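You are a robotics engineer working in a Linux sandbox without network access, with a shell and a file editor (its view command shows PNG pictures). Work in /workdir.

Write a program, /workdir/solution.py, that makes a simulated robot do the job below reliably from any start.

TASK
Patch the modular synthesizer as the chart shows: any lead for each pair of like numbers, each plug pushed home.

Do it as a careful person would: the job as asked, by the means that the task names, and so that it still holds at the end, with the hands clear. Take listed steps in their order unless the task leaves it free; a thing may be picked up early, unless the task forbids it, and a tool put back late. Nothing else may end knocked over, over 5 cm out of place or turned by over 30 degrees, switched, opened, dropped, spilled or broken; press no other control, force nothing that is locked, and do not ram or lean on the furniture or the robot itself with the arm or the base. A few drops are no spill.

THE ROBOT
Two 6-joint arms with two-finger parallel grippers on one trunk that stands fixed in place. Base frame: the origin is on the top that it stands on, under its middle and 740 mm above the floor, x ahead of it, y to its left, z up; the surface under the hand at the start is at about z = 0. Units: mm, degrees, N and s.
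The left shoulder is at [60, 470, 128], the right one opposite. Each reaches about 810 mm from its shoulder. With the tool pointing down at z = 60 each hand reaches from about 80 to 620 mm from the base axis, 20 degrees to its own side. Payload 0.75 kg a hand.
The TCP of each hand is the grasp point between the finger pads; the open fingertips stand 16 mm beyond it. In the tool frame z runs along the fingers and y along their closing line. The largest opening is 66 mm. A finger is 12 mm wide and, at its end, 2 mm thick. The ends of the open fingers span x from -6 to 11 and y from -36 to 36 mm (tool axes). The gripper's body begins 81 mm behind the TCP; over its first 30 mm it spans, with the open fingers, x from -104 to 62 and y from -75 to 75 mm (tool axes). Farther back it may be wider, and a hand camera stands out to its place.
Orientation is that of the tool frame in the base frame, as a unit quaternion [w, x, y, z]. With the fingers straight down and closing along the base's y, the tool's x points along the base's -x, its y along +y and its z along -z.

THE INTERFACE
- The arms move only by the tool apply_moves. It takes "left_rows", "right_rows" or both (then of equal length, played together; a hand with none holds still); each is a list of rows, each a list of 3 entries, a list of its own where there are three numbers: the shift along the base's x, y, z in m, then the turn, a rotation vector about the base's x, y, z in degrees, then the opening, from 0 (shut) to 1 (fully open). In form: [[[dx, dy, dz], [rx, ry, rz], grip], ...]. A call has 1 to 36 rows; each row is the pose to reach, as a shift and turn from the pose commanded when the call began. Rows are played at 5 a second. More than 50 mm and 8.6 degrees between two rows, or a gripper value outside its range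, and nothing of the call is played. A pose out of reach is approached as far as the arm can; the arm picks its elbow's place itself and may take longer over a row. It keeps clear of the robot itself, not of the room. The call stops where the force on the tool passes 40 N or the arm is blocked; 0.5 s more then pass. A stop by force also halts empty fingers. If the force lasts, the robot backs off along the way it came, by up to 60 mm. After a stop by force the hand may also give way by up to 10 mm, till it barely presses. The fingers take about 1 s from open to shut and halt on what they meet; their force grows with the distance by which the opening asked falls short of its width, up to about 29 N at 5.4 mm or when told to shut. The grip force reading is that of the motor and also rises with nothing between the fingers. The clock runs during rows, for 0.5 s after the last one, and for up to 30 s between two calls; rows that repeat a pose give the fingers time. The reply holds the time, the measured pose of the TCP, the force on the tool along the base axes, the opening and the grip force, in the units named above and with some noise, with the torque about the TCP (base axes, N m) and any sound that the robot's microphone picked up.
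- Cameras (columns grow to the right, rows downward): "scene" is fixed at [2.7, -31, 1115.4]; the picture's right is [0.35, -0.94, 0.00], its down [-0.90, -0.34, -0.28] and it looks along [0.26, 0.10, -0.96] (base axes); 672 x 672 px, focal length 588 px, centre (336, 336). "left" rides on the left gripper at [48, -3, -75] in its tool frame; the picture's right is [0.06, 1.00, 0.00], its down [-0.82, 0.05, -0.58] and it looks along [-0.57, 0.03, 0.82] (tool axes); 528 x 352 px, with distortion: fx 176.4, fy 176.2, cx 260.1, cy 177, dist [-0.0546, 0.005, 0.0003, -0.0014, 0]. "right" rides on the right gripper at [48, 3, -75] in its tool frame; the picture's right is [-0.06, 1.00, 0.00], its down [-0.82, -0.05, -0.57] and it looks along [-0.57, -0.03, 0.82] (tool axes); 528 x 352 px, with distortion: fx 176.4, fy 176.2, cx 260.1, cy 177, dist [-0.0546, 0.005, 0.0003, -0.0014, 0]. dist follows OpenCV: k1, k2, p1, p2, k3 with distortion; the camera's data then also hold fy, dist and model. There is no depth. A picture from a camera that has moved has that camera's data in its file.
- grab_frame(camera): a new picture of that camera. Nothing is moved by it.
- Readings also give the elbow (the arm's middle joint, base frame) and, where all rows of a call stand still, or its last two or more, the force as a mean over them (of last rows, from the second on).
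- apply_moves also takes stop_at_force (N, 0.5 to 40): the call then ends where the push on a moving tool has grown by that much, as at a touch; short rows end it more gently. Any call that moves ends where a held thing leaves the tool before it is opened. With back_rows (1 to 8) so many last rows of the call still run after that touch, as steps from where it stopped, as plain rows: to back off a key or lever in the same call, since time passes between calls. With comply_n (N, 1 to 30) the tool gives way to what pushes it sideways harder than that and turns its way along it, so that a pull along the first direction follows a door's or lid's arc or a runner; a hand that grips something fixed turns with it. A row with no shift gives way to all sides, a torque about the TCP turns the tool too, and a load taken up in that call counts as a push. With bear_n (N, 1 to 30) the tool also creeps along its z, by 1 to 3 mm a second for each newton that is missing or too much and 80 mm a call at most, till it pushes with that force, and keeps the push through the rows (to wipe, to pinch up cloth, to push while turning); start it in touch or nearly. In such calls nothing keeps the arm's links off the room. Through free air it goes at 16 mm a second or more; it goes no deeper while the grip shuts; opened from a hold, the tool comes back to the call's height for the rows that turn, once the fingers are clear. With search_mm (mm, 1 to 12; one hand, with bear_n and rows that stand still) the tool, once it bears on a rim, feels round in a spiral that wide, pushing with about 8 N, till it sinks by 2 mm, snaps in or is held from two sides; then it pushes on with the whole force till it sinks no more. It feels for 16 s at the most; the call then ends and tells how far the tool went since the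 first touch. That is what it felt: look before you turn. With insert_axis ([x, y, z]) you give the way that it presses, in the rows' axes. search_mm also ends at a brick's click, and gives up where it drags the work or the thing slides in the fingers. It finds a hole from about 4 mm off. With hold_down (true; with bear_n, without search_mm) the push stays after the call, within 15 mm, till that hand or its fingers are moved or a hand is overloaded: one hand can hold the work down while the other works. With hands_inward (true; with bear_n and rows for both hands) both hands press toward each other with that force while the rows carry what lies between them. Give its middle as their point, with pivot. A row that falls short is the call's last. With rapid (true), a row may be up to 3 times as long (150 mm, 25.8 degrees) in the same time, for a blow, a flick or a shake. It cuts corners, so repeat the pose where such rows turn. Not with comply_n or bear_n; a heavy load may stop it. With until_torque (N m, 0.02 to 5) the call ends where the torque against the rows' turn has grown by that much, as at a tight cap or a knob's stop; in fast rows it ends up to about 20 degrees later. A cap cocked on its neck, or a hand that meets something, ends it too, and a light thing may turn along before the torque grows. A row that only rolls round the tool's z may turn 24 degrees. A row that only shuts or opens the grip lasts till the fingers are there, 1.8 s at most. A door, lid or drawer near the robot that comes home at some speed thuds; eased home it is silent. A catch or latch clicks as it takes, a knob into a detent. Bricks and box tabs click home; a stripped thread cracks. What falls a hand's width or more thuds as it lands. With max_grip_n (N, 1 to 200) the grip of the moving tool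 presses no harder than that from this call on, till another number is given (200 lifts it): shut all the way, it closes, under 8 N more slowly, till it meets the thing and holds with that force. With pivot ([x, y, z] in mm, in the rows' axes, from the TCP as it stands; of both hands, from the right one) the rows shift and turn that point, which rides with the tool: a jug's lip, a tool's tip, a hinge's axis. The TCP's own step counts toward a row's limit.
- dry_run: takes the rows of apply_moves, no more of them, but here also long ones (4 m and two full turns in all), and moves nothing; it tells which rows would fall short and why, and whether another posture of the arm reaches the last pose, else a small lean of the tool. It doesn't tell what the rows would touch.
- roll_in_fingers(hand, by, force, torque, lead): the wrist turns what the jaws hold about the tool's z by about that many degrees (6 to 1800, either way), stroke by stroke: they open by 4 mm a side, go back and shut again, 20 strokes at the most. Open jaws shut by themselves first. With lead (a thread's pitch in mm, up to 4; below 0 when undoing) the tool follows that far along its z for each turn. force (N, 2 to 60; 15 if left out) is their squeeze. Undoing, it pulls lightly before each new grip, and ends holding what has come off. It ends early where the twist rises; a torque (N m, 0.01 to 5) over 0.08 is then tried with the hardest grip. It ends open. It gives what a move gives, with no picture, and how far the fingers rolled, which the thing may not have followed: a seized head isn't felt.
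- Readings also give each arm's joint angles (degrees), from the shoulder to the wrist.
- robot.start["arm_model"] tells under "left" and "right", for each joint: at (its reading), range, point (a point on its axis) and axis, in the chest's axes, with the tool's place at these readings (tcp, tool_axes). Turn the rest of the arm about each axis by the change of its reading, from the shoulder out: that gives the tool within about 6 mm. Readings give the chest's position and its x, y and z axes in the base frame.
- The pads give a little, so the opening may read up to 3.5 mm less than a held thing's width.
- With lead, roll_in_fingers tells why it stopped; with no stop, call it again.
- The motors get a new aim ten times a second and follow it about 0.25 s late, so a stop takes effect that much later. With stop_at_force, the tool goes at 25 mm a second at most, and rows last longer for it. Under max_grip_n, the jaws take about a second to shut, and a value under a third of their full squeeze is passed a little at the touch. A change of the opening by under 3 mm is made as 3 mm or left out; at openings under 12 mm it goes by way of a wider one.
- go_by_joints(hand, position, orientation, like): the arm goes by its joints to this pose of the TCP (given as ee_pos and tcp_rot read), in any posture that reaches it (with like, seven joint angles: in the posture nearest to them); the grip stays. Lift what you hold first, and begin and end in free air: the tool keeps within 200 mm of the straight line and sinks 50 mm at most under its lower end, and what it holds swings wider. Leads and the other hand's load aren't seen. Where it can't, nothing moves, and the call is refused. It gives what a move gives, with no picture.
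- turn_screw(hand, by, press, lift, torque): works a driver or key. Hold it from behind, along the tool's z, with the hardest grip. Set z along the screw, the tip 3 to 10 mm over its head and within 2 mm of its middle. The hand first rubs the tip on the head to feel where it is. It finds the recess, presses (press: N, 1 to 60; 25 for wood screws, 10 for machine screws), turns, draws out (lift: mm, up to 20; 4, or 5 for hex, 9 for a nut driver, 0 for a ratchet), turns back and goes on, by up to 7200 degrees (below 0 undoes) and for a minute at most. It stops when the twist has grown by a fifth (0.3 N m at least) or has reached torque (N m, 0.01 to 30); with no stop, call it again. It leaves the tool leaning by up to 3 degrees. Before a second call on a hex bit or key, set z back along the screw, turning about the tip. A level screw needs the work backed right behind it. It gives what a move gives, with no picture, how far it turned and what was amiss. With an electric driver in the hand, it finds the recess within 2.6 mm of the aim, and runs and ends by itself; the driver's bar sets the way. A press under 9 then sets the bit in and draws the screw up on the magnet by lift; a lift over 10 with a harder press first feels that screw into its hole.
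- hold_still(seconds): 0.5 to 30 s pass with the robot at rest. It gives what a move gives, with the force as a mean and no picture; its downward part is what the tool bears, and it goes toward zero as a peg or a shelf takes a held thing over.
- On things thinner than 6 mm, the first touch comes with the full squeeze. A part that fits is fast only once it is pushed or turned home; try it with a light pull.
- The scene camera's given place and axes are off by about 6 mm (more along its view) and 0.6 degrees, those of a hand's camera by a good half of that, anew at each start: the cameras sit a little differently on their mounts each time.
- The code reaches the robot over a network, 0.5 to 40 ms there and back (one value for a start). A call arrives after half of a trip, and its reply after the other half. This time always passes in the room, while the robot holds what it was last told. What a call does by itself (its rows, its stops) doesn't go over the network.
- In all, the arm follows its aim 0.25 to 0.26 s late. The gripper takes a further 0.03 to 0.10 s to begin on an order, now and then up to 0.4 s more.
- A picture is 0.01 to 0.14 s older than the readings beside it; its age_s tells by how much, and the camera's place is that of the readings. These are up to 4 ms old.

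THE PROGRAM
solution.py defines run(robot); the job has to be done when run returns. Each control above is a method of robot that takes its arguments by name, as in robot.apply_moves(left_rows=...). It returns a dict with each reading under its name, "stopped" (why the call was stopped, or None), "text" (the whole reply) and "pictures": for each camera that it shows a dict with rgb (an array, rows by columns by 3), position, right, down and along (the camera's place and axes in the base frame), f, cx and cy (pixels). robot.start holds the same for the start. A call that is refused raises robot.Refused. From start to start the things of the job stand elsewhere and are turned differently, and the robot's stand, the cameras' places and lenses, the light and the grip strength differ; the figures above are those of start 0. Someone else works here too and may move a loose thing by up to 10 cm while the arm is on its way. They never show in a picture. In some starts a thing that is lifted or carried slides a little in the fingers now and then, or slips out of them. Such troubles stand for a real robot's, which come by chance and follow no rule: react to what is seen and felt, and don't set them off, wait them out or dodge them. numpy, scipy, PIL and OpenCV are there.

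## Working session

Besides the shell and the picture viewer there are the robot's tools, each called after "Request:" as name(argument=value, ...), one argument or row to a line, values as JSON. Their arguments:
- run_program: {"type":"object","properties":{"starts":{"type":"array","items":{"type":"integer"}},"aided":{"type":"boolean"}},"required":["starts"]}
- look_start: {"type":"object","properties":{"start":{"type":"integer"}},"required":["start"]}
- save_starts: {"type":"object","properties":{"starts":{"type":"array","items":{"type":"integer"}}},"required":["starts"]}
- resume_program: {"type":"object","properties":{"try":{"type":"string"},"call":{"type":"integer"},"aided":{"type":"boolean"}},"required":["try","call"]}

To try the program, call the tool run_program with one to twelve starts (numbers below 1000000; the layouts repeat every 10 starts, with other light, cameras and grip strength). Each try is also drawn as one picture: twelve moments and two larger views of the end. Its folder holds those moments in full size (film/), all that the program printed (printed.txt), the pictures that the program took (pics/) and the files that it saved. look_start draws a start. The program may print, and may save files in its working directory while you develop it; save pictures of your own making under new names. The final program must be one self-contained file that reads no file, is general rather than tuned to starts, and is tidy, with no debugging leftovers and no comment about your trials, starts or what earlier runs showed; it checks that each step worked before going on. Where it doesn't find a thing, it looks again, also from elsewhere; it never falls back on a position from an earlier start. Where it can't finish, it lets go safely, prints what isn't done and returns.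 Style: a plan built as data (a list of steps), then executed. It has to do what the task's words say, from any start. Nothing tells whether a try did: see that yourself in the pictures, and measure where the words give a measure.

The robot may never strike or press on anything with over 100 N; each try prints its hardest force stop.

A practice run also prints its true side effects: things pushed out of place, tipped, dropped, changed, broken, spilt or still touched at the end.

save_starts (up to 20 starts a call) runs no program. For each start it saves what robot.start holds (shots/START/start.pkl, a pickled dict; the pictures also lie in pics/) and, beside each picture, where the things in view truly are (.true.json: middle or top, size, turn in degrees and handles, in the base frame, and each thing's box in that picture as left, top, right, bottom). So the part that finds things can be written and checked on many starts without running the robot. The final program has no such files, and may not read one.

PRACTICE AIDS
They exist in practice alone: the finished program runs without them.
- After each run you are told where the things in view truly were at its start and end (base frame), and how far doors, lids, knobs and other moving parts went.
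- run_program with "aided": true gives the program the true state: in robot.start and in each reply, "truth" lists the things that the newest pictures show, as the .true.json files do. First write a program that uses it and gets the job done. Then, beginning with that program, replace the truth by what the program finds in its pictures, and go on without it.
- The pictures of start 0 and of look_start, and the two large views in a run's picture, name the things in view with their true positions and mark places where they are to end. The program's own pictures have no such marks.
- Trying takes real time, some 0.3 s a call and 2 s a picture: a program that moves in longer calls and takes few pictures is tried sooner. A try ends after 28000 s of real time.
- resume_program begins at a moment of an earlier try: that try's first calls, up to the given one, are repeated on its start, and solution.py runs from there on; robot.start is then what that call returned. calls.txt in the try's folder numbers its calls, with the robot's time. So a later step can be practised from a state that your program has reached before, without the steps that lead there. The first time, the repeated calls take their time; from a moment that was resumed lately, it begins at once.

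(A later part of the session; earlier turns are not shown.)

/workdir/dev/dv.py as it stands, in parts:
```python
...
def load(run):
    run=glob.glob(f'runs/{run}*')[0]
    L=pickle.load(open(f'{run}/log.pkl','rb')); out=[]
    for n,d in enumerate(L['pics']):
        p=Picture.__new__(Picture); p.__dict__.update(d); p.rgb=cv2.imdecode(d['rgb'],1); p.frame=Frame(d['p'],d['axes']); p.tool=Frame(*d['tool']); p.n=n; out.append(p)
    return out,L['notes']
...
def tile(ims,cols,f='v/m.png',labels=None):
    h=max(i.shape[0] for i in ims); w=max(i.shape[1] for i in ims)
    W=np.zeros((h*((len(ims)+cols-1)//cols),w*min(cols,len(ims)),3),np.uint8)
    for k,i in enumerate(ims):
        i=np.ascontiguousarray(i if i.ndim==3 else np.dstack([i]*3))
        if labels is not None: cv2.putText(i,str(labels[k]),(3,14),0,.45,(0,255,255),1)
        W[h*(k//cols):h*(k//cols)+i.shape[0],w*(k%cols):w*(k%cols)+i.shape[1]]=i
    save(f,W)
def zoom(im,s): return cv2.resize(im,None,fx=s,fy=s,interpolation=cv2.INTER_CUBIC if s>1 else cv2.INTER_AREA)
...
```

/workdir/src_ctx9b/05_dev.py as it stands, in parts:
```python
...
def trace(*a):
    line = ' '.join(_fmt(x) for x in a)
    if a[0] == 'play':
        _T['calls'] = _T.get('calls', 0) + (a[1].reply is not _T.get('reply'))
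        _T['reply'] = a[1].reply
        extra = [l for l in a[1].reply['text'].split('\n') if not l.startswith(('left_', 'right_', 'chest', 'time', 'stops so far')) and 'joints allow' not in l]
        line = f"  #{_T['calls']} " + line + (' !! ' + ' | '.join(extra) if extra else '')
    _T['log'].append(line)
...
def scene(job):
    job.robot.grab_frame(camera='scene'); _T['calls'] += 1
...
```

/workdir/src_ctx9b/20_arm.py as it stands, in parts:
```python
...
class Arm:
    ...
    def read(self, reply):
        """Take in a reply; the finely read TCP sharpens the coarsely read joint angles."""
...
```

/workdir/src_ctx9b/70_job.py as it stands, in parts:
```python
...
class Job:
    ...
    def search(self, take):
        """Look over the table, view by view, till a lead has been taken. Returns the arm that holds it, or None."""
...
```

```bash
cd /workdir && cat src/20_arm.py
```

```text
# ---------------------------------------------------------------- the arms

FULL_OPENING = 66.0
FRICTION = np.array([0.19, 0.58, 0.43, 0.10, 0.10, 0.25])    # degrees by which each joint trails its command
SAG = np.array([0.0, 0.14, 0.15, 0.45, 0.2, 0.0])            # degrees that each motor gives for each N m
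FLEX = np.array([0.0, 0.02, -0.05, -0.17, -0.14, 0.0])       # the same between motor and link
GIVE = np.array([0.64, 0.28, 0.26, 0.98, 0.5, 1.0])          # degrees of command that raise 1 N m against a stop
MASSES = (0.8, 0.85, 0.85)                                   # upper arm, forearm and hand, kg
ROOM = 85.0                                                  # how far an upper arm may lean out toward the walls
STILL = 0.05                                                 # a joint that turns less counts as standing
SHOULDER, WRIST = 1, [3, 4]
ERROR_SIZES = np.array([3, 1, 1, 5, 4, 4] + [4] * 3 + [0.5] * 3 + [2, 2, 1] + [0.3, 0.3, 0.1], float)


class Model:
    """An arm's kinematics, as its motors tell them and as they truly are.

    errors holds what is found by looking: six joint offsets, and shift and turn of the camera and of the base.
    """

    def __init__(self, start, side):
        model = start['arm_model'][side]
        points = np.array(model['point'], float)
        self.shoulder = points[1] + np.round(start['chest position'])
        self.sign = float(np.sign(model['axis'][0][2]))
        upper = spin(2, -self.sign * model['at'][0]) @ (points[3] - points[1])
        self.upper = norm(upper)
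        self.crank = np.degrees(np.arctan2(upper[0], upper[2])) - model['at'][1]
        self.fore = norm(points[5] - points[3])
        self.hand = norm(model['tcp'] - points[5])
        self.limits = np.delete(np.array(model['range'], float), 2, axis=0).T + [[4], [-4]]
        self.limits[0, [2, 4]] = self.crank + 18, 9.0    # neither elbow nor wrist quite straight
        self.errors = np.zeros(len(ERROR_SIZES))
        self.mount = self.forward(np.delete(model['at'], 2)).inverse() @ Picture(start['pictures'][side]).frame

    def links(self, q):
        """Axes after each joint, and the places of elbow, wrist and TCP."""
        axes, now = [], np.eye(3)
        for j, (axis, sign) in enumerate(zip((2, 1, 1, 2, 1, 2), (self.sign, 1, 1, self.sign, 1, self.sign))):
            now = now @ spin(axis, sign * q[..., j])
            axes.append(now)
        elbow = self.shoulder + axes[1] @ spin(1, self.crank)[:, 2] * self.upper
        wrist = elbow + axes[2][..., 2] * self.fore
        return axes, elbow, wrist, wrist + now[..., 2] * self.hand

    def forward(self, q):
        axes, _, _, tcp = self.links(q)
        return Frame(tcp, axes[-1])

    def load(self, q):
        """The torque of the arm's weight on each joint."""
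        axes, elbow, wrist, tcp = self.links(q)
        centres = (0.3 * self.shoulder + 0.7 * elbow, 0.45 * elbow + 0.55 * wrist, 0.48 * wrist + 0.52 * tcp)
        joints = ((1, 0, self.shoulder, axes[1][..., 1]), (2, 1, elbow, axes[2][..., 1]),
                  (3, 2, wrist, self.sign * axes[3][..., 2]), (4, 2, wrist, axes[4][..., 1]))
        torque = np.zeros(q.shape)
        for j, first, at, axis in joints:
            lever = sum(m * (c - at) for m, c in zip(MASSES[first:], centres[first:])) * 9.81e-3
            torque[..., j] = lever[..., 0] * axis[..., 1] - lever[..., 1] * axis[..., 0]
        return torque

    def inverse(self, pose):
        """Joint angles for a pose; not numbers where it is too far."""
        w = pose.p - pose.axes[..., 2] * self.hand - self.shoulder
        d = np.where(norm(w) < self.upper + self.fore, np.maximum(norm(w), 30), np.nan)
        bend = np.degrees(np.arccos((d * d - self.upper ** 2 - self.fore ** 2) / (2 * self.upper * self.fore)))
        lift = np.degrees(np.arctan2(norm(w[..., :2]), w[..., 2])
                          - np.arccos((d * d + self.upper ** 2 - self.fore ** 2) / (2 * d * self.upper)))
        m = np.swapaxes(spin(2, bearing(w)) @ spin(1, lift + bend), -1, -2) @ pose.axes
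        return np.stack([self.sign * bearing(w), lift - self.crank, bend + self.crank, self.sign * bearing(m[..., 2]),
                         np.degrees(np.arccos(np.clip(m[..., 2, 2], -1, 1))),
                         self.sign * np.degrees(np.arctan2(m[..., 2, 1], -m[..., 2, 0]))], -1)

    def base(self):
        axes, foot = turn(self.errors[15:18]), self.shoulder * [1, 1, 0]
        return Frame(foot + self.errors[12:15] - axes @ foot, axes)

    def true_pose(self, q):
        pose, base = self.forward(q + self.errors[:6] + FLEX * self.load(q)), self.base()
        return Frame(base.out(pose.p), base.axes @ pose.axes)

    def joints_for(self, pose):
        """The readings at which the tool truly has that pose."""
        base = self.base()
        q = self.inverse(Frame(base.into(pose.p), base.axes.T @ pose.axes)) - self.errors[:6]
        return q - FLEX * self.load(q)

    def camera(self):
        """The camera in the tool's frame."""
        return Frame(self.mount.p + self.errors[6:9], turn(self.errors[9:12]) @ self.mount.axes)

    def margins(self, q):
        """How far joint angles are within their limits, and the upper arm within the room that it has."""
        lean = self.links(q)[0][1][..., 1, 2:] * self.upper * np.sign(self.shoulder[1])
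        return np.concatenate([q - self.limits[0], self.limits[1] - q, (ROOM - lean) / 5], -1)

    def admits(self, pose):
        return bool((self.margins(self.joints_for(pose)) > 0).all())

    def is_easy(self, pose):
        """Whether the arm takes that pose with its wrist well bent, and off the pole at the robot's middle."""
        q = self.joints_for(pose)
        _, _, wrist, _ = self.links(q)
        return self.margins(q).min() > 1 and q[..., 4].min() > 25 and norm(wrist[..., :2]).min() > 38

    def allows(self, q):
        """Whether a path of joint angles stays within the limits, or at least gets no further beyond them."""
        margins = self.margins(q)
        return bool((margins > np.fmin(margins[0] - 1, 0)).all())

    def levers(self, q, point):
        """The torque on each joint for each newton along x, y and z at a point of the tool."""
        poses = self.forward(q + np.vstack([np.zeros(6), 0.01 * np.eye(6)]))
        places = poses.p + poses.axes @ point
        return (places[1:] - places[0]) / np.radians(0.01) / 1000


class Arm:
    """Moves one arm to true poses, making up for the sag and the friction of its joints."""

    def __init__(self, robot, side):
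        self.robot, self.side, self.sense = robot, side, SIDES[side]
        self.model = Model(robot.start, side)
        self.read(robot.start)
        self.command = self.resting(self.q)
        self.opening = self.width

    def read(self, reply):
        """Take in a reply; the finely read TCP sharpens the coarsely read joint angles."""
        self.reply = reply
        q = np.delete(np.array(reply[self.side + '_joint angles'], float), 2)
        places = self.model.forward(q + np.vstack([np.zeros(6), 0.01 * np.eye(6)])).p
        slope = (places[1:] - places[0]) / 0.01
        self.q = q + slope @ np.linalg.solve(slope.T @ slope + np.eye(3), reply[self.side + '_ee_pos'] - places[0])
        self.width = float(reply[self.side + '_grip_width'])
        self.force = np.array(reply.get(self.side + '_mean force', reply[self.side + '_force']), float)

    @property
    def pose(self):
        return self.model.true_pose(self.q)

    def rows(self, commands):
        now, then = self.model.forward(self.command), self.model.forward(np.array(commands))
        grip = float(np.clip(self.opening / FULL_OPENING, 0, 1))
        turns = turn_vector(then.axes @ now.axes.T)
        return {self.side + '_rows': [[((p - now.p) / 1000).tolist(), w.tolist(), grip] for p, w in zip(then.p, turns)]}

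    def played(self, reply, lag):
        """Take in the reply to a move. A joint that has moved freely trails its command by the lag that was meant."""
        before = self.q
        self.read(reply)
        rest = self.resting(self.q)
        trace('play', self, self.command - rest)    #DEV
        if reply['stopped']:
            self.command = rest
        elif lag is not None:
            standing = np.abs(self.q - before) < STILL
            self.command = rest + np.where(standing, np.clip(self.command - rest, -FRICTION, FRICTION), lag)

    def play(self, commands, lag=None):
        perform({self: commands}, {self: lag})

    def strides(self, commands):
        """How long each step between commands is, in rows."""
        poses = self.model.forward(commands)
        turns = turn_vector(poses.axes[1:] @ np.swapaxes(poses.axes[:-1], 1, 2))
        return np.maximum(norm(np.diff(poses.p, axis=0)) / 49, norm(turns) / 8.4)

    def resting(self, q):
        """The command under which the joints would stand at q if they had no friction."""
        return q - SAG * self.model.load(q)

    def lags(self, path):
        """How far the command has to lead, for each step of a path of joint angles."""
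        lags = [np.clip(self.command - self.resting(self.q), -FRICTION, FRICTION)]
        for step in np.diff(path, axis=0):
            lags.append(lags[-1] + (FRICTION * np.sign(step) - lags[-1]) * np.minimum(np.abs(step) / STILL, 1))
        return np.array(lags[1:])

    def row_counts(self, stations, pace=1.0):
        """How many rows each leg between stations takes."""
        legs = np.diff(np.array(stations, float), axis=0)
        turns = np.fmin(np.abs(np.diff(self.model.joints_for(pose_at(stations)), axis=0)).max(1), 95)
        lengths = np.max([norm(legs[:, :3]) / 36, norm(legs[:, 3:]) / 6.5, turns / 20], axis=0)
        return np.ceil(lengths / pace + 1e-6).astype(int)

    def route(self, stations, counts=None):
        """Joint angles, row by row, through stations (x, y, z, heading, tilt, bank); None if the arm can't.

        The hand goes straight where it can; elsewhere the joints turn evenly.
        """
        counts = self.row_counts(stations) if counts is None else counts
        path = self.model.joints_for(pose_at(stations[:1]))
        for a, b, n in zip(stations, stations[1:], counts):
            straight = self.model.joints_for(pose_at(np.linspace(a, b, n + 1)))
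            for leg in (straight, np.linspace(straight[0], straight[-1], n + 1)):
                if (self.model.allows(np.vstack([path[:1], leg])) and np.abs(np.diff(leg, axis=0)).max() < 25
                        and self.model.true_pose(leg).p[:, 2].min() > min(a[2], b[2]) - 15):
                    path = np.vstack([path, leg[1:]])
                    break
            else:
                return None
        return path

    def station(self, pose=None):
        """A pose as a station. Headings are counted within half a turn of the way that the arm points."""
        pose = self.pose if pose is None else pose
        angles = angles_of(pose.axes)
        outward = bearing(pose.p - pose.axes[:, 2] * self.model.hand - self.model.shoulder)
        return np.r_[pose.p, outward + wrap(angles[0] - outward), angles[1:]]

    def reaches(self, *stations):
        return self.route([self.station(), *stations]) is not None

    def may(self, *stations):
        """Whether the robot, which keeps clear of itself, would go all the way."""
        q = self.resting(self.route([self.station(), *stations]))
        reply = self.robot.dry_run(**self.rows(q[::-(len(q) // 12 + 1)][::-1]))
        _T['calls'] += 1    #DEV
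        return 'fall short' not in reply['text']

    def go(self, *stations, **manner):
        travel({self: stations}, **manner)

    def settle(self, station, within):
        """Go gently to a station, and again if the hand comes to rest too far off it."""
        for _ in range(4):
            self.go(station, pace=0.5, rest=2)
            trace('settle', self.pose.p - station[:3])    #DEV
            if norm(self.pose.p - station[:3]) < within:
                break

    def nudge(self, step):
        """Turn some joints a little; the others are left where their friction holds them best."""
        lag = FRICTION * np.sign(step)
        self.play([self.resting(self.q + step) + lag] * 2, lag)

    def slopes(self, point):
        """How far a point of the tool truly moves for each degree of each joint."""
        poses = self.model.true_pose(self.q + np.vstack([np.zeros(6), 0.01 * np.eye(6)]))
        places = poses.p + poses.axes @ point
        return (places[1:] - places[0]) / 0.01

    def landing(self, point, height):
        """Where a point of the tool comes to that height if the shoulder alone lowers it."""
        here, way = self.pose.out(point), self.slopes(point)[SHOULDER]
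        return here + way * (height - here[2]) / way[2]

    def swing(self, point, up):
        """The turn of the joints by which the shoulder alone lifts a point of the tool that much."""
        return np.eye(6)[SHOULDER] * up / self.slopes(point)[SHOULDER, 2]

    def lower(self, point, by):
        self.nudge(self.swing(point, -by))

    def feel_down(self, point, lowest, force):
        """Lower a point of the tool bit by bit, till it is that low or bears with that force."""
        for _ in range(9):
            if self.pose.out(point)[2] < lowest or self.force[2] > force:
                break
            self.lower(point, 1.8)

    def take_aim(self, point, target, clearance, within):
        """Turn the wrist till a point of the tool, when lowered, will land on the target."""
        for _ in range(7):
            miss = self.landing(point, target[2]) - target
            trace('aim', miss[:2], self.pose.out(point)[2] - target[2])    #DEV
            if norm(miss) < within:
                break
            slopes, step = self.slopes(point), np.zeros(6)
            shifts = (slopes[WRIST] - np.outer(slopes[WRIST, 2] / slopes[SHOULDER, 2], slopes[SHOULDER]))[:, :2]
            step[WRIST] = -np.linalg.solve(shifts @ shifts.T + 0.1 * np.eye(2), shifts @ miss[:2])
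            short = target[2] + clearance - (self.pose.out(point) + step @ slopes)[2]
            step[SHOULDER] = (short + 1.5) / slopes[SHOULDER, 2] if short > 0 else 0
            self.nudge(step)

    def press(self, pose, point, forces):
        """Held up at about that pose, bear through a point of the tool on what holds it, with a force for each row."""
        q = self.model.joints_for(pose)
        self.play(self.resting(q) + GIVE * (forces @ self.model.levers(q, point).T))

    def grip(self, opening):
        """Ease the joints and move the fingers."""
        self.opening = opening
        self.play([self.resting(self.q)] * 2)

    def look(self):
        """A new picture from this hand, placed where the camera truly is."""
        reply = self.robot.grab_frame(camera=self.side)
        _T['truth'] = reply.get('truth')    #DEV
        picture = Picture(reply['pictures'][self.side])
        picture.q, picture.side, picture.width, picture.tool = self.q, self.side, self.width, self.pose
        picture.raw = picture.frame    #DEV
        picture.frame = self.pose @ self.model.camera()
        keep(picture, self)    #DEV
        return picture


def perform(commands, lags):
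    """Play equally many joint commands for each arm, in as many rows and calls as that takes."""
    paths = {arm: np.vstack([arm.command, own]) for arm, own in commands.items()}
    while (splits := np.max([arm.strides(path) for arm, path in paths.items()], axis=0).astype(int) + 1).max() > 1:
        paths = {arm: np.vstack([path[0]] + [np.linspace(a, b, n + 1)[1:] for a, b, n in zip(path, path[1:], splits)])
                 for arm, path in paths.items()}
    for part in np.array_split(1 + np.arange(len(splits)), (len(splits) + 35) // 36):
        rows = {name: value for arm, path in paths.items() for name, value in arm.rows(path[part]).items()}
        reply = next(iter(paths)).robot.apply_moves(**rows)
        for arm, path in paths.items():
            arm.command = path[part[-1]]
        if reply['stopped']:
            break
    for arm in paths:
        arm.played(reply, lags[arm])
    return reply


def travel(ways, pace=1.0, rest=0):
    """Move arms through free air together, each through its own stations."""
    ways = {arm: [arm.station(), *stations] for arm, stations in ways.items()}
    counts = np.max([arm.row_counts(stations, pace) for arm, stations in ways.items()], axis=0)
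    commands, lags = {}, {}
    for arm, stations in ways.items():
        q = arm.route(stations, counts)
        if q is None:
            trace('no route', arm.side, np.array(stations))    #DEV
            raise Setback(f'the {arm.side} arm does not reach')
        q = np.pad(q, ((0, rest), (0, 0)), 'edge')
        lead = arm.lags(q)
        commands[arm], lags[arm] = arm.resting(q[1:]) + lead, lead[-1]
    reply = perform(commands, lags)
    if reply['stopped'] or any(norm(stations[-1][:3] - arm.pose.p) > 30 for arm, stations in ways.items()):
        raise Setback('an arm was held up')
```

```bash
cd /workdir && ls runs/049_start114 | head -30; ls runs/049_start114/pics | wc -l; ls runs/049_start114/pics | tail -30; cat dev/dv.py | head -50; cat dev/scenes.py; cat src/05_dev.py
```

```text
calls.txt
film
film.png
log.pkl
pics
printed.txt
solution.py
trace.txt
578
830_right.json
830_right.png
851_left.json
851_left.png
884_scene.json
884_scene.png
911_right.json
911_right.png
913_right.json
913_right.png
915_right.json
915_right.png
916_left.json
916_left.png
918_left.json
918_left.png
920_left.json
920_left.png
922_left.json
922_left.png
923_right.json
923_right.png
925_left.json
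925_left.png
928_right.json
928_right.png
949_left.json
949_left.png
980_scene.json
980_scene.png
import glob, pickle, sys, os
for _f in ['src/05_dev.py']+sorted(glob.glob('src/[1-9]*.py')): exec(compile(open(_f).read(),_f,'exec'))
np.set_printoptions(precision=2,suppress=True,linewidth=200)
def load(run):
    run=glob.glob(f'runs/{run}*')[0]
    L=pickle.load(open(f'{run}/log.pkl','rb')); out=[]
    for n,d in enumerate(L['pics']):
        p=Picture.__new__(Picture); p.__dict__.update(d); p.rgb=cv2.imdecode(d['rgb'],1); p.frame=Frame(d['p'],d['axes']); p.tool=Frame(*d['tool']); p.n=n; out.append(p)
    return out,L['notes']
def save(f,im): cv2.imwrite(f,im[...,::-1] if im.ndim==3 else im)
def tile(ims,cols,f='v/m.png',labels=None):
    h=max(i.shape[0] for i in ims); w=max(i.shape[1] for i in ims)
    W=np.zeros((h*((len(ims)+cols-1)//cols),w*min(cols,len(ims)),3),np.uint8)
    for k,i in enumerate(ims):
        i=np.ascontiguousarray(i if i.ndim==3 else np.dstack([i]*3))
        if labels is not None: cv2.putText(i,str(labels[k]),(3,14),0,.45,(0,255,255),1)
        W[h*(k//cols):h*(k//cols)+i.shape[0],w*(k%cols):w*(k%cols)+i.shape[1]]=i
    save(f,W)
def zoom(im,s): return cv2.resize(im,None,fx=s,fy=s,interpolation=cv2.INTER_CUBIC if s>1 else cv2.INTER_AREA)
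def upright(p,J,w=22,lo=-8,hi=62,st=.14):
    d=unit((J-p.frame.p)*[1,1,0]); s=np.cross(d,UP)
    zs=np.arange(hi,lo,-st); xs=np.arange(-w,w,st)
    im=p.sample(J+zs[:,None,None]*UP+xs[None,:,None]*s,how=cv2.INTER_CUBIC)
    im=np.ascontiguousarray((255*(im/255.)**.55).astype(np.uint8))
    for z in range(0,hi,5): cv2.line(im,(0,int((hi-z)/st)),(8 if z%10 else 16,int((hi-z)/st)),(255,0,0))
    return im
def snapshot(N,call=None):
    class J: pass
    j=J(); j.arms={'left':'left','right':'right'}
    s=[s for s in N['snap'] if call is None or s[0]<=call][-1]
    j.__dict__.update(_unpack(s[2],j)[0]); j.models=_unpack(s[2],j)[1]; return j
def marked(p,pts,crop=(60,210,185,335),s=4):
    im=zoom(p.rgb[crop[0]:crop[1],crop[2]:crop[3]],s)
    for group,col in zip(pts,[(0,255,255),(255,255,0),(255,0,255),(0,255,0)]):
        for uv in p.pixel(np.array(group).reshape(-1,3)): cv2.circle(im,tuple(np.round(((uv-[crop[2],crop[0]])+.5)*s-.5).astype(int).tolist()),1,col,-1)
    return im[::-1,::-1]
if __name__=='__main__':
    os.path.exists("v/m.png") and os.remove("v/m.png")
    P,N=load(sys.argv[1]); mode,cols,sc=sys.argv[2],int(sys.argv[3]),float(sys.argv[4]); ids=[]
    for a in sys.argv[5:]:
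        if a[0].isalpha(): ids+=[p.n for p in P if p.who==a]
        elif '-' in a: x,y=a.split('-'); ids+=list(range(int(x),min(int(y)+1,len(P))))
        else: ids.append(int(a))
    crop={'f':np.s_[:,:],'h':np.s_[:230,70:450],'c':np.s_[60:210,185:335]}[mode]
    tile([zoom(P[i].rgb[crop][::-1,::-1],sc) for i in ids],cols,labels=[f'{i} {P[i].side[0]} {P[i].who}' for i in ids])
import sys,glob,cv2,numpy as np,os
run=sys.argv[1]; fs=sorted(glob.glob(f'runs/{run}/pics/*scene.png'),key=lambda f:int(os.path.basename(f).split('_')[0]))
ids=[int(i) for i in sys.argv[4:]] or range(len(fs)); cols=int(sys.argv[2]); sc=float(sys.argv[3])
ims=[]
for i in ids:
    im=cv2.imread(fs[i]); im=cv2.resize(im,None,fx=sc,fy=sc,interpolation=cv2.INTER_AREA); cv2.putText(im,f'{i}:'+os.path.basename(fs[i])[:-10],(4,16),0,.5,(0,255,255)); ims.append(im)
while len(ims)%cols: ims.append(ims[0]*0)
cv2.imwrite('v/m.png',np.vstack([np.hstack(ims[i:i+cols]) for i in range(0,len(ims),cols)])); print(len(fs))
import pickle, time, sys
_T = {'log': [], 'pics': [], 'notes': {}, 't0': time.time()}
def _fmt(a):
    import numpy as np
    if hasattr(a, 'side') and hasattr(a, 'reply'):
        return f"{a.side} t={a.reply['time']:.1f} at {np.round(a.station(),1).tolist()} F {a.force.tolist()} w {a.width}"
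    if isinstance(a, np.ndarray): return str(np.round(a, 2).tolist())
    if isinstance(a, (float, np.floating)): return f'{a:.2f}'
    return str(a)
def trace(*a):
    line = ' '.join(_fmt(x) for x in a)
    if a[0] == 'play':
        _T['calls'] = _T.get('calls', 0) + (a[1].reply is not _T.get('reply'))
        _T['reply'] = a[1].reply
        extra = [l for l in a[1].reply['text'].split('\n') if not l.startswith(('left_', 'right_', 'chest', 'time', 'stops so far')) and 'joints allow' not in l]
        line = f"  #{_T['calls']} " + line + (' !! ' + ' | '.join(extra) if extra else '')
    _T['log'].append(line)
def keep(picture, arm):
    import copy
    _T['calls'] = _T.get('calls', 0) + 1
    picture.n = len(_T['pics'])
    _T['pics'].append(dict(rgb=picture.rgb, lens=picture.lens, dist=picture.dist, p=picture.frame.p, axes=picture.frame.axes, q=picture.q, side=picture.side,
        width=picture.width, raw=(picture.raw.p, picture.raw.axes), tool=(arm.pose.p, arm.pose.axes), who=sys._getframe(2).f_code.co_name, call=_T['calls'], truth=_T.get('truth')))
    _T['log'].append(f"  #{_T['calls']} pic {picture.n} {picture.side} {_T['pics'][-1]['who']}")
def note(k, v):
    _T['notes'].setdefault(k, []).append(v)
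def dump():
    import cv2
    open('trace.txt', 'w').write('\n'.join(_T['log']) + '\n')
    pics = [dict(p, rgb=cv2.imencode('.png', p['rgb'])[1]) for p in _T['pics']]
    pickle.dump(dict(pics=pics, notes=_T['notes']), open('log.pkl', 'wb'))
def _pack(x):
    import numpy as np
    n = type(x).__name__
    if n == 'Arm': return ('@arm', x.side)
    if n in ('Frame', 'Plug'): return ('@' + n, _pack(x.__dict__))
    if isinstance(x, np.ndarray): return ('@arr', x.tolist(), str(x.dtype))
    if isinstance(x, dict): return ('@dict', [(_pack(k), _pack(v)) for k, v in x.items()])
    if isinstance(x, (list, tuple, set)): return ('@' + n, [_pack(v) for v in x])
    return x.item() if isinstance(x, np.generic) else x
def _unpack(x, job):
    import numpy as np
    if not isinstance(x, tuple): return x
    k = x[0][1:]
    if k == 'arm': return job.arms[x[1]]
    if k in ('Frame', 'Plug'):
        o = globals()[k].__new__(globals()[k]); o.__dict__.update(_unpack(x[1], job)); return o
    if k == 'arr': return np.array(x[1], x[2])
    if k == 'dict': return {_unpack(a, job): _unpack(b, job) for a, b in x[1]}
    return {'list': list, 'tuple': tuple, 'set': set}[k](_unpack(v, job) for v in x[1])
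def snap(job, label):
    d = {k: v for k, v in job.__dict__.items() if k not in ('robot', 'arms', 'sightings') and not callable(v)}
    arms = {s: (a.model.errors, a.command, a.opening) for s, a in job.arms.items()}
    note('snap', (_T.get('calls', 0), label, _pack((d, arms))))
    trace('SNAP', _T.get('calls', 0), label)
def restore(robot):
    robot.start = {**robot.start, **_START}
    job = Job(robot)
    d, arms = _unpack(_SNAP[2], job)
    job.__dict__.update(d)
    for s, (e, c, o) in arms.items():
        job.arms[s].model.errors, job.arms[s].command, job.arms[s].opening = e, c, o
    _T['calls'] = _SNAP[0]
    return job
def note_start(robot):
    import numpy as np
    def plain(x):
        return {k: plain(v) for k, v in x.items()} if isinstance(x, dict) else np.asarray(x).tolist()
    st = robot.start
    note('start', {'arm_model': plain(st['arm_model']), 'pictures': {s: plain(dict(st['pictures'][s], rgb=[[[0, 0, 0]]])) for s in ('left', 'right')}})
def watch(job, n=3):
    if not _T.get('watch'): return
    out = []
    for i in range(n):
        r = job.robot.hold_still(seconds=0.85); _T['calls'] += 1
        out.append([t['centre'] for t in r['truth'] if 'plug' in t['name'] and t['centre'][2] > 90])
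    trace('watch', out)
def scene(job):
    job.robot.grab_frame(camera='scene'); _T['calls'] += 1
def truly(plug, arm=None):
    import numpy as np
    truth = arm.reply.get('truth') if arm else _T.get('truth')
    near = [t for t in truth or [] if 'plug' in t['name'] and np.linalg.norm(t['centre'] - plug.at(2)) < 20]
    return 'T ' + ' '.join(f"{t['name'][:3]} {np.round(t['centre'] - plug.at(2)).astype(int).tolist()} z{t['centre'][2]:.0f} tilt {t.get('tilt')}/{np.degrees(np.arccos(-plug.axis[2])):.0f}" for t in near) if near else ''
```

```bash
cd /workdir && grep -E 'pic [0-9]+ left plug_in' runs/049_start114/trace.txt | tail -6; ids=$(grep -E 'pic [0-9]+ left plug_in' runs/049_start114/trace.txt | tail -5 | awk '{print $3}'); python3 dev/dv.py 049_start114 h 3 1.4 $ids; cp v/m.png v/m1.png; python3 - <<'E'
import cv2,glob,os,numpy as np
fs=sorted(glob.glob('runs/049_start114/pics/*scene.png'),key=lambda f:int(os.path.basename(f).split('_')[0]))
print(fs)
ims=[cv2.resize(cv2.imread(f)[220:400,230:470],None,fx=2.5,fy=2.5,interpolation=cv2.INTER_CUBIC) for f in fs[-6:]]
cv2.imwrite('v/m.png',np.vstack([np.hstack(ims[:3]),np.hstack(ims[3:])]))
E
```

```text
  #893 pic 180 left plug_in
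  #988 pic 191 left plug_in
  #1113 pic 210 left plug_in
  #1181 pic 228 left plug_in
  #1291 pic 250 left plug_in
  #1407 pic 271 left plug_in
['runs/049_start114/pics/000_scene.png', 'runs/049_start114/pics/177_scene.png', 'runs/049_start114/pics/283_scene.png', 'runs/049_start114/pics/386_scene.png', 'runs/049_start114/pics/478_scene.png', 'runs/049_start114/pics/573_scene.png', 'runs/049_start114/pics/686_scene.png', 'runs/049_start114/pics/781_scene.png', 'runs/049_start114/pics/884_scene.png', 'runs/049_start114/pics/980_scene.png', 'runs/049_start114/pics/1104_scene.png', 'runs/049_start114/pics/1192_scene.png', 'runs/049_start114/pics/1296_scene.png', 'runs/049_start114/pics/1399_scene.png', 'runs/049_start114/pics/1493_scene.png']
```

View /workdir/v/m1.png

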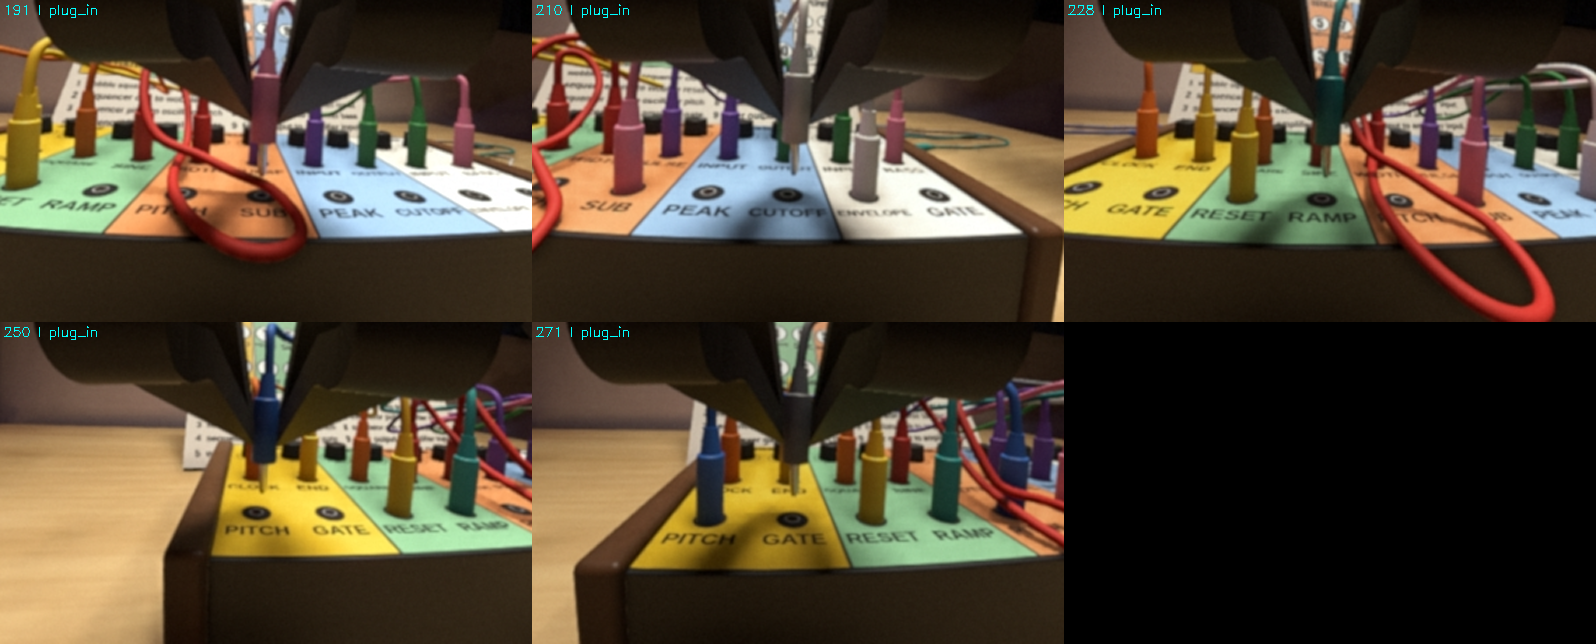

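```bash
cd /workdir && ids=$(grep -E 'pic [0-9]+ left plug_in' runs/049_start114/trace.txt | tail -9 | head -5 | awk '{print $3}'); python3 dev/dv.py 049_start114 c 5 2.2 $ids; cat src/30_panel.py | sed -n 1,144p
```

```text
# ---------------------------------------------------------------- the synthesizer

# The panel's frame lies on its face, amid the jacks: x toward the knobs, y to the left.
COLUMNS = 10
JACK_PITCH, ROW_PITCH = 32.0, 40.0
JACKS = np.array([[x, ((COLUMNS - 1) / 2 - i) * JACK_PITCH, 0]
                  for x in (ROW_PITCH / 2, -ROW_PITCH / 2) for i in range(COLUMNS)])
CASE_FRONT, CASE_BACK, CASE_HALF_WIDTH, CASE_HEIGHT = -50.0, 102.0, 173.0, 52.0
KNOB_ROW = 64.0
PANEL_LEVEL = 48.0    # about where its face is, before it has been measured
MODULE_COLOURS = np.array([[205, 170, 40], [120, 180, 140], [215, 135, 85], [125, 160, 210], [200, 195, 200]], float)


def disc_filter(step):
    """Answers to the dark disc round a jack."""
    t = np.arange(-9, 9.01, step)
    r = np.hypot(*np.meshgrid(t, t))
    disc, around = (r > 3.5) & (r < 6.3), (r > 6.7) & (r < 9)
    return (around / around.sum() - disc / disc.sum()).astype(np.float32)


def find_jacks(picture, height):
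    """Find the grid of jacks anywhere in a picture: their indices and pixels, or None."""
    plane = grid(np.arange(60, 520.0), np.arange(-340, 340.0), height)
    image = picture.sample(plane)
    score = cv2.filter2D(np.log(image.max(2).astype(np.float32) + 30), -1, disc_filter(1))
    score[ndi.minimum_filter(image.max(2), 17) == 0] = 0
    spots = np.argwhere((score == ndi.maximum_filter(score, 15)) & (score > 0.2))
    spots = spots[np.argsort(-score[tuple(spots.T)])[:45]]
    flat, layout = spots @ [1, 1j], JACKS[:, :2] @ [1, 1j]
    smooth = cv2.blur(image, (7, 7)) + 1.0
    wanted = np.repeat(MODULE_COLOURS / MODULE_COLOURS.sum(1, keepdims=True), 2, axis=0)
    design = np.c_[JACKS[:, :2], np.ones(len(JACKS))]
    probes = (np.array([-42, -6, 36, KNOB_ROW, 80])[:, None] + ROW_PITCH / 2) / ROW_PITCH
    best, found, seen = 16.0, None, set()
    for a, b in itertools.permutations(flat, 2):
        scale = (b - a) / (1j * JACK_PITCH)
        if not (0.8 < abs(scale) < 1.2 and abs(np.angle(scale)) < 1.0):
            continue
        for anchor in layout:
            guess = a + (layout - anchor) * scale
            for _ in range(3):
                gaps = np.abs(guess[:, None] - flat)
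                hit, nearest = gaps.min(1) < 7, gaps.argmin(1)
                if min(hit[:COLUMNS].sum(), hit[COLUMNS:].sum()) < 2:
                    break
                guess = design @ np.linalg.lstsq(design[hit], flat[nearest[hit]], rcond=None)[0]
            else:
                key = tuple(np.where(hit, nearest, -1))
                if key in seen:
                    continue
                seen.add(key)
                at = guess[COLUMNS:] + (guess[:COLUMNS] - guess[COLUMNS:]) * probes
                colour = smooth[np.clip(at.real.astype(int), 0, plane.shape[0] - 1),
                                np.clip(at.imag.astype(int), 0, plane.shape[1] - 1)]
                value = colour.max(2)
                like = np.exp(-(norm(colour / colour.sum(2, keepdims=True) - wanted) / 0.08) ** 2) * (value > 50)
                knobs = (value[3] < 0.6 * value[2]) * like[2]
                merit = (hit * np.tile(like[1], 2)).sum() + like[[0, 2, 4]].sum() + knobs.sum()
                if merit > best:
                    best, found = merit, (np.flatnonzero(hit), picture.pixel(plane[tuple(spots[nearest[hit]].T)]))
    return found


def measure_jacks(picture, panel, reach, among=range(len(JACKS))):
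    """Indices and exact pixels of the free jacks that lie within reach of where they are expected."""
    step, disc = 0.25, disc_filter(0.25)
    offsets = np.arange(-reach - 9, reach + 9.01, step)
    value = picture.rgb.max(2).astype(np.float32)
    indices, pixels = [], []
    for k in among:
        sight, corners = panel.out(JACKS[k]) - picture.frame.p, panel.out(JACKS[k] + grid([-7, 7], [-7, 7]))
        if -sight[2] / (sight @ sight) < 0.0018 or not picture.shows(corners).all():
            continue
        patch = picture.sample(panel.out(JACKS[k] + grid(offsets, offsets)), value, cv2.INTER_CUBIC)
        bright = np.percentile(patch, 90) + 1
        top = peak(cv2.matchTemplate(patch, disc, cv2.TM_CCORR) / bright)
        if top is None or top[1] < 0.25:
            continue
        i, j = np.round(top[0]).astype(int)
        if np.percentile(patch[i:i + len(disc), j:j + len(disc)][disc > 0], 5) > 0.4 * bright:
            indices.append(k)
            pixels.append(picture.pixel(panel.out(JACKS[k] + np.r_[top[0] * step - reach, 0])))
    return np.array(indices, int), np.array(pixels).reshape(-1, 2)


def resect(picture, points, pixels, stiffness=0.01):
    """The picture, placed so that those points fall on those pixels."""
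    def moved(x):
        return picture.placed(Frame(picture.frame.p + x[:3], turn(x[3:]) @ picture.frame.axes))

    fit = least_squares(lambda x: np.r_[(moved(x).pixel(points) - pixels).ravel(), x * stiffness],
                        np.zeros(6), loss='soft_l1', f_scale=0.5)
    return moved(fit.x)


def sharpen(picture, panel, indices, pixels):
    """From some roughly found jacks to all that can be measured exactly; None if they don't fit the grid."""
    for reach in (5, 2, None):
        if len(indices) < 5 or np.ptp(JACKS[indices, 0]) == 0:
            return None
        picture = resect(picture, panel.out(JACKS[indices]), pixels)
        if reach:
            indices, pixels = measure_jacks(picture, panel, reach)
    good = norm(picture.pixel(panel.out(JACKS[indices])) - pixels) < 0.5
    return (indices[good], pixels[good]) if good.sum() >= max(5, 0.7 * len(good)) else None


def level_fit(local, world):
    """The level frame that best takes the local points to the others."""
    a, b = local - local.mean(0), world - world.mean(0)
    axes = spin(2, np.degrees(np.angle(np.sum((b[:, :2] @ [1, 1j]) * (a[:, :2] @ [1, -1j])))))
    return Frame(world.mean(0) - axes @ local.mean(0), axes)


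def adjust(models, panel, sightings):
    """Fit both arms' errors and the panel's place to all sightings (picture, indices, pixels) of the jacks.

    Returns the panel and each sighting's misfit in pixels.
    """
    size = len(ERROR_SIZES)

    def misfits(x):
        frame, result = Frame(x[:3], spin(2, x[3])), [None] * len(sightings)
        for k, (side, model) in enumerate(models.items()):
            model.errors = x[4 + k * size:4 + (k + 1) * size].copy()
            own = [n for n, s in enumerate(sightings) if s[0].side == side]
            if own:
                cameras = model.true_pose(np.array([sightings[n][0].q for n in own])) @ model.camera()
                for n, p, axes in zip(own, cameras.p, cameras.axes):
                    picture, indices, pixels = sightings[n]
                    result[n] = picture.image_of((frame.out(JACKS[indices]) - p) @ axes) - pixels
        return frame, result

    def residuals(x):
        off = np.concatenate(misfits(x)[1])
        return np.r_[(off / (1 + norm(off)[:, None] ** 2) ** 0.25).ravel(),
                     x[4:] / np.tile(ERROR_SIZES, len(models)), (x[2] - CASE_HEIGHT) / 15]

    start = np.concatenate([panel.p, [bearing(panel.axes[:, 0])]] + [model.errors for model in models.values()])
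    frame, result = misfits(least_squares(residuals, start, method='lm', ftol=1e-3).x)
    return frame, np.array([norm(off).mean() for off in result])
```

View /workdir/v/m.png

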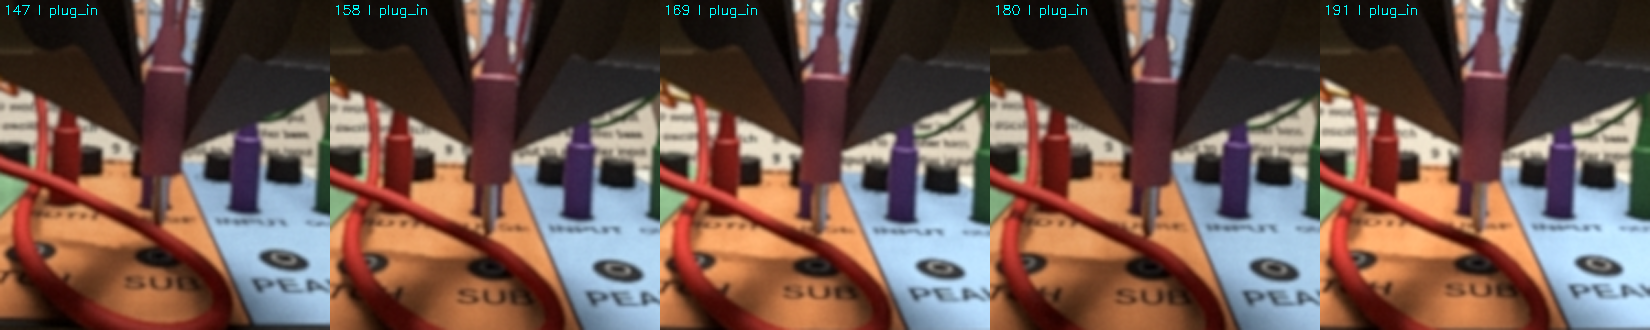

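```bash
cd /workdir && python3 - <<'E'
import glob,re
tot=0
for d in sorted(glob.glob('runs/04[0-9]_*')):
    try: L=open(d+'/trace.txt').read().split('\n')
    except: continue
    cur=None
    for l in L:
        m=re.search(r'pic (\d+) (\w+) plug_in',l)
        if m: cur=dict(pic=int(m[1]),side=m[2],jack=False,pecks=0,push=[])
        elif cur is None: continue
        elif l.startswith('jack'): cur['jack']=True
        elif l.startswith('peck'): cur['pecks']+=1
        elif l.startswith('push'): cur['push'].append(l.split()[1])
        elif l.startswith('seated'):
            tot+=1
            if not cur['jack'] or 'False' in l: print(d[5:],cur,l)
            cur=None
print(tot)
E
```

```text
040_start333347 {'pic': 97, 'side': 'left', 'jack': True, 'pecks': 1, 'push': ['10', '19', '21', '24', '28']} seated 1 False
040_start7044 {'pic': 131, 'side': 'left', 'jack': False, 'pecks': 2, 'push': ['10', '19']} seated 17 True
040_start7044 {'pic': 149, 'side': 'right', 'jack': False, 'pecks': 1, 'push': ['10', '19']} seated 16 True
040_start871238 {'pic': 117, 'side': 'left', 'jack': False, 'pecks': 3, 'push': ['10', '19']} seated 15 True
040_start871238 {'pic': 133, 'side': 'left', 'jack': False, 'pecks': 1, 'push': ['10', '19']} seated 17 True
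041_start44 {'pic': 51, 'side': 'left', 'jack': False, 'pecks': 1, 'push': ['10', '19']} seated 5 True
041_start44 {'pic': 110, 'side': 'left', 'jack': False, 'pecks': 1, 'push': ['10', '19', '21', '24', '28']} seated 15 True
041_start45 {'pic': 153, 'side': 'right', 'jack': False, 'pecks': 1, 'push': ['10', '19']} seated 14 True
042_start48 {'pic': 91, 'side': 'right', 'jack': False, 'pecks': 1, 'push': ['10', '19']} seated 12 True
042_start52 {'pic': 70, 'side': 'left', 'jack': False, 'pecks': 1, 'push': ['10', '19']} seated 7 True
042_start54 {'pic': 42, 'side': 'right', 'jack': False, 'pecks': 9, 'push': ['10', '19']} seated 4 False
042_start871238 {'pic': 76, 'side': 'left', 'jack': False, 'pecks': 1, 'push': ['10', '19', '21']} seated 7 False
042_start871238 {'pic': 126, 'side': 'right', 'jack': False, 'pecks': 6, 'push': ['10', '19', '21']} seated 9 True
042_start871238 {'pic': 235, 'side': 'right', 'jack': False, 'pecks': 2, 'push': ['10', '19']} seated 19 True
043_start54 {'pic': 167, 'side': 'left', 'jack': True, 'pecks': 1, 'push': ['10', '19', '21']} seated 17 False
043_start63 {'pic': 103, 'side': 'right', 'jack': True, 'pecks': 1, 'push': ['10', '19']} seated 2 False
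043_start65 {'pic': 82, 'side': 'left', 'jack': False, 'pecks': 1, 'push': ['10', '19']} seated 7 True
043_start65 {'pic': 304, 'side': 'right', 'jack': True, 'pecks': 1, 'push': ['10', '19', '21', '24', '28']} seated 19 False
043_start68 {'pic': 126, 'side': 'right', 'jack': False, 'pecks': 1, 'push': ['10']} seated 12 True
044_start54 {'pic': 47, 'side': 'right', 'jack': False, 'pecks': 1, 'push': ['10', '19']} seated 4 True
044_start74 {'pic': 193, 'side': 'right', 'jack': False, 'pecks': 1, 'push': ['10', '19']} seated 16 True
046_start80 {'pic': 74, 'side': 'right', 'jack': True, 'pecks': 1, 'push': ['10', '19', '21', '24', '28']} seated 6 False
046_start84 {'pic': 147, 'side': 'left', 'jack': False, 'pecks': 1, 'push': ['10', '19', '21', '21']} seated 15 True
046_start84 {'pic': 207, 'side': 'right', 'jack': False, 'pecks': 1, 'push': ['10', '19', '21']} seated 14 True
046_start89 {'pic': 194, 'side': 'right', 'jack': False, 'pecks': 1, 'push': ['10', '19', '21']} seated 18 True
046_start89 {'pic': 195, 'side': 'left', 'jack': False, 'pecks': 2, 'push': ['10', '19', '21']} seated 17 True
048_start100 {'pic': 107, 'side': 'right', 'jack': True, 'pecks': 1, 'push': ['10', '19', '21']} seated 8 False
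049_start110 {'pic': 220, 'side': 'right', 'jack': True, 'pecks': 1, 'push': ['10', '19', '21', '24', '28']} seated 19 False
049_start114 {'pic': 43, 'side': 'right', 'jack': False, 'pecks': 1, 'push': ['10', '19', '21']} seated 4 True
049_start114 {'pic': 147, 'side': 'left', 'jack': False, 'pecks': 1, 'push': ['10', '19', '21', '24', '28']} seated 15 False
049_start114 {'pic': 158, 'side': 'left', 'jack': False, 'pecks': 1, 'push': ['10', '19', '21', '24', '28']} seated 15 False
049_start114 {'pic': 169, 'side': 'left', 'jack': False, 'pecks': 1, 'push': ['10', '19', '21', '24', '28']} seated 15 False
049_start114 {'pic': 180, 'side': 'left', 'jack': False, 'pecks': 1, 'push': ['10', '19', '21', '24', '28']} seated 15 False
049_start114 {'pic': 191, 'side': 'left', 'jack': False, 'pecks': 4, 'push': ['10', '19', '21']} seated 15 True
049_start114 {'pic': 251, 'side': 'right', 'jack': False, 'pecks': 1, 'push': ['10', '19', '21']} seated 14 True
1688
```

```bash
cd /workdir && python3 - <<'E'
exec(open('dev/dv.py').read().split("if __name__")[0])
cases=[('040_start7044',131),('040_start7044',149),('040_start871238',117),('040_start871238',133),('041_start44',51),('041_start44',110),('041_start45',153),('042_start48',91),('042_start52',70),('043_start65',82),('043_start68',126),('044_start74',193),('046_start84',147),('046_start84',207),('046_start89',194),('046_start89',195),('049_start114',43),('049_start114',251)]
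ims=[];lab=[];cache={}
for r,n in cases:
    if r not in cache: cache={r:load(r)[0]}
    ims.append(zoom(cache[r][n].rgb[60:210,185:335][::-1,::-1],1.7)); lab.append(f'{r[9:]} {n}')
tile(ims,6,labels=lab)
E
```

```text
(no output)
```

View /workdir/v/m.png

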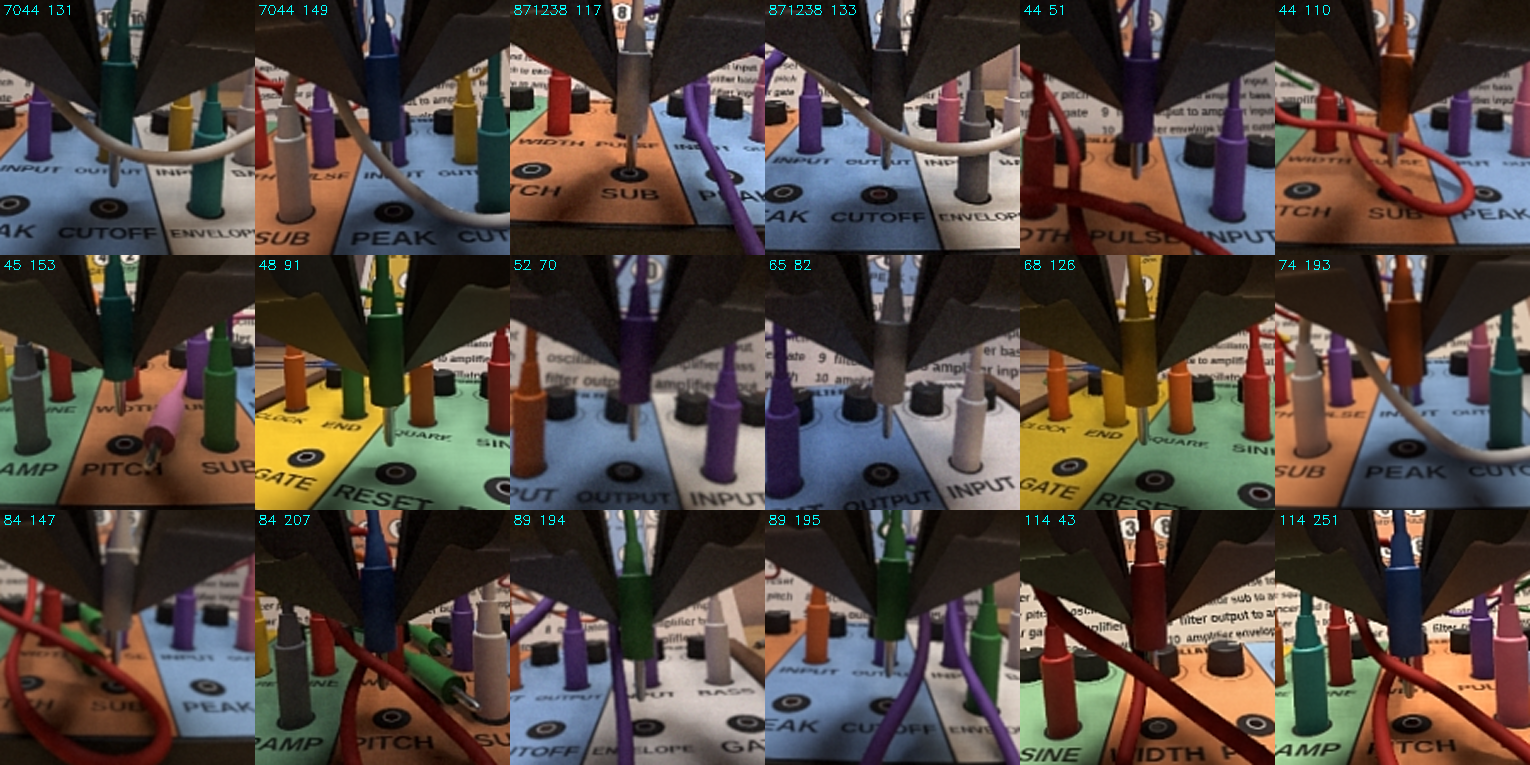

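```bash
cd /workdir && cat res.sh mk.sh dev/p12.py dev/ed.py; grep -n "SNAP" runs/049_start114/trace.txt | sed -n 20,32p; sed -n 594,599p runs/049_start114/calls.txt | cut -c1-150
```

```text
#!/bin/bash
# res.sh RUN CALL main.py : build a solution that resumes from a snapshot
cd /workdir && python3 - "$1" "$2" > dev/_res.py <<'P'
import pickle,sys,glob,numpy as np
run=glob.glob(f'runs/{sys.argv[1]}*')[0]
N=pickle.load(open(run+'/log.pkl','rb'))['notes']
print('_START =',N['start'][0])
print('_SNAP =',[s for s in N['snap'] if s[0]==int(sys.argv[2])][-1])
print("note('start',_START)")
P
./mk.sh dev/_res.py $3
#!/bin/bash
# mk.sh dev-main...
cd /workdir && cat src/05_dev.py src/[1-7]*.py "$@" > solution.py && python3 -c "import runpy; runpy.run_path('solution.py')"

_run=run
def run(robot):
    global TRIES
    TRIES=5
    try:
        if '_SNAP' in globals():
            job=_T['job']=restore(robot); _T['first']=4
            if _SNAP[1]=='half': _T['first']=4+7*[i for i in range(10) if job.ends_home(i)<2][0]+6
        else: note_start(robot)
        _run(robot)
    finally: dump()
def sub(f,a,b,n=1):
    s=open(f).read(); assert s.count(a)>=1,(f,a[:60]); open(f,'w').write(s.replace(a,b) if n==0 else s.replace(a,b,n))
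def between(f,a,b,new):
    s=open(f).read(); i=s.index(a); j=s.index(b,i) if b else len(s); open(f,'w').write(s[:i]+new+s[j:])
G,A,PA,CH,V,RO,J=['src/%s.py'%n for n in '10_geometry 20_arm 30_panel 40_chart 50_plugs 60_room 70_job'.split()]
770:SNAP 500 half
808:SNAP 525 done
852:SNAP 556 one
879:SNAP 571 both
921:SNAP 596 half
987:SNAP 640 recovered
1046:SNAP 674 both
1082:SNAP 695 half
1139:SNAP 733 recovered
1206:SNAP 771 both
1243:SNAP 794 half
1302:SNAP 834 recovered
1361:SNAP 868 both
594 769.5 s apply_moves
595 770.7 s apply_moves
596 773.2 s apply_moves
597 774.4 s apply_moves
598 775.7 s apply_moves
599 775.8 s grab_frame
```

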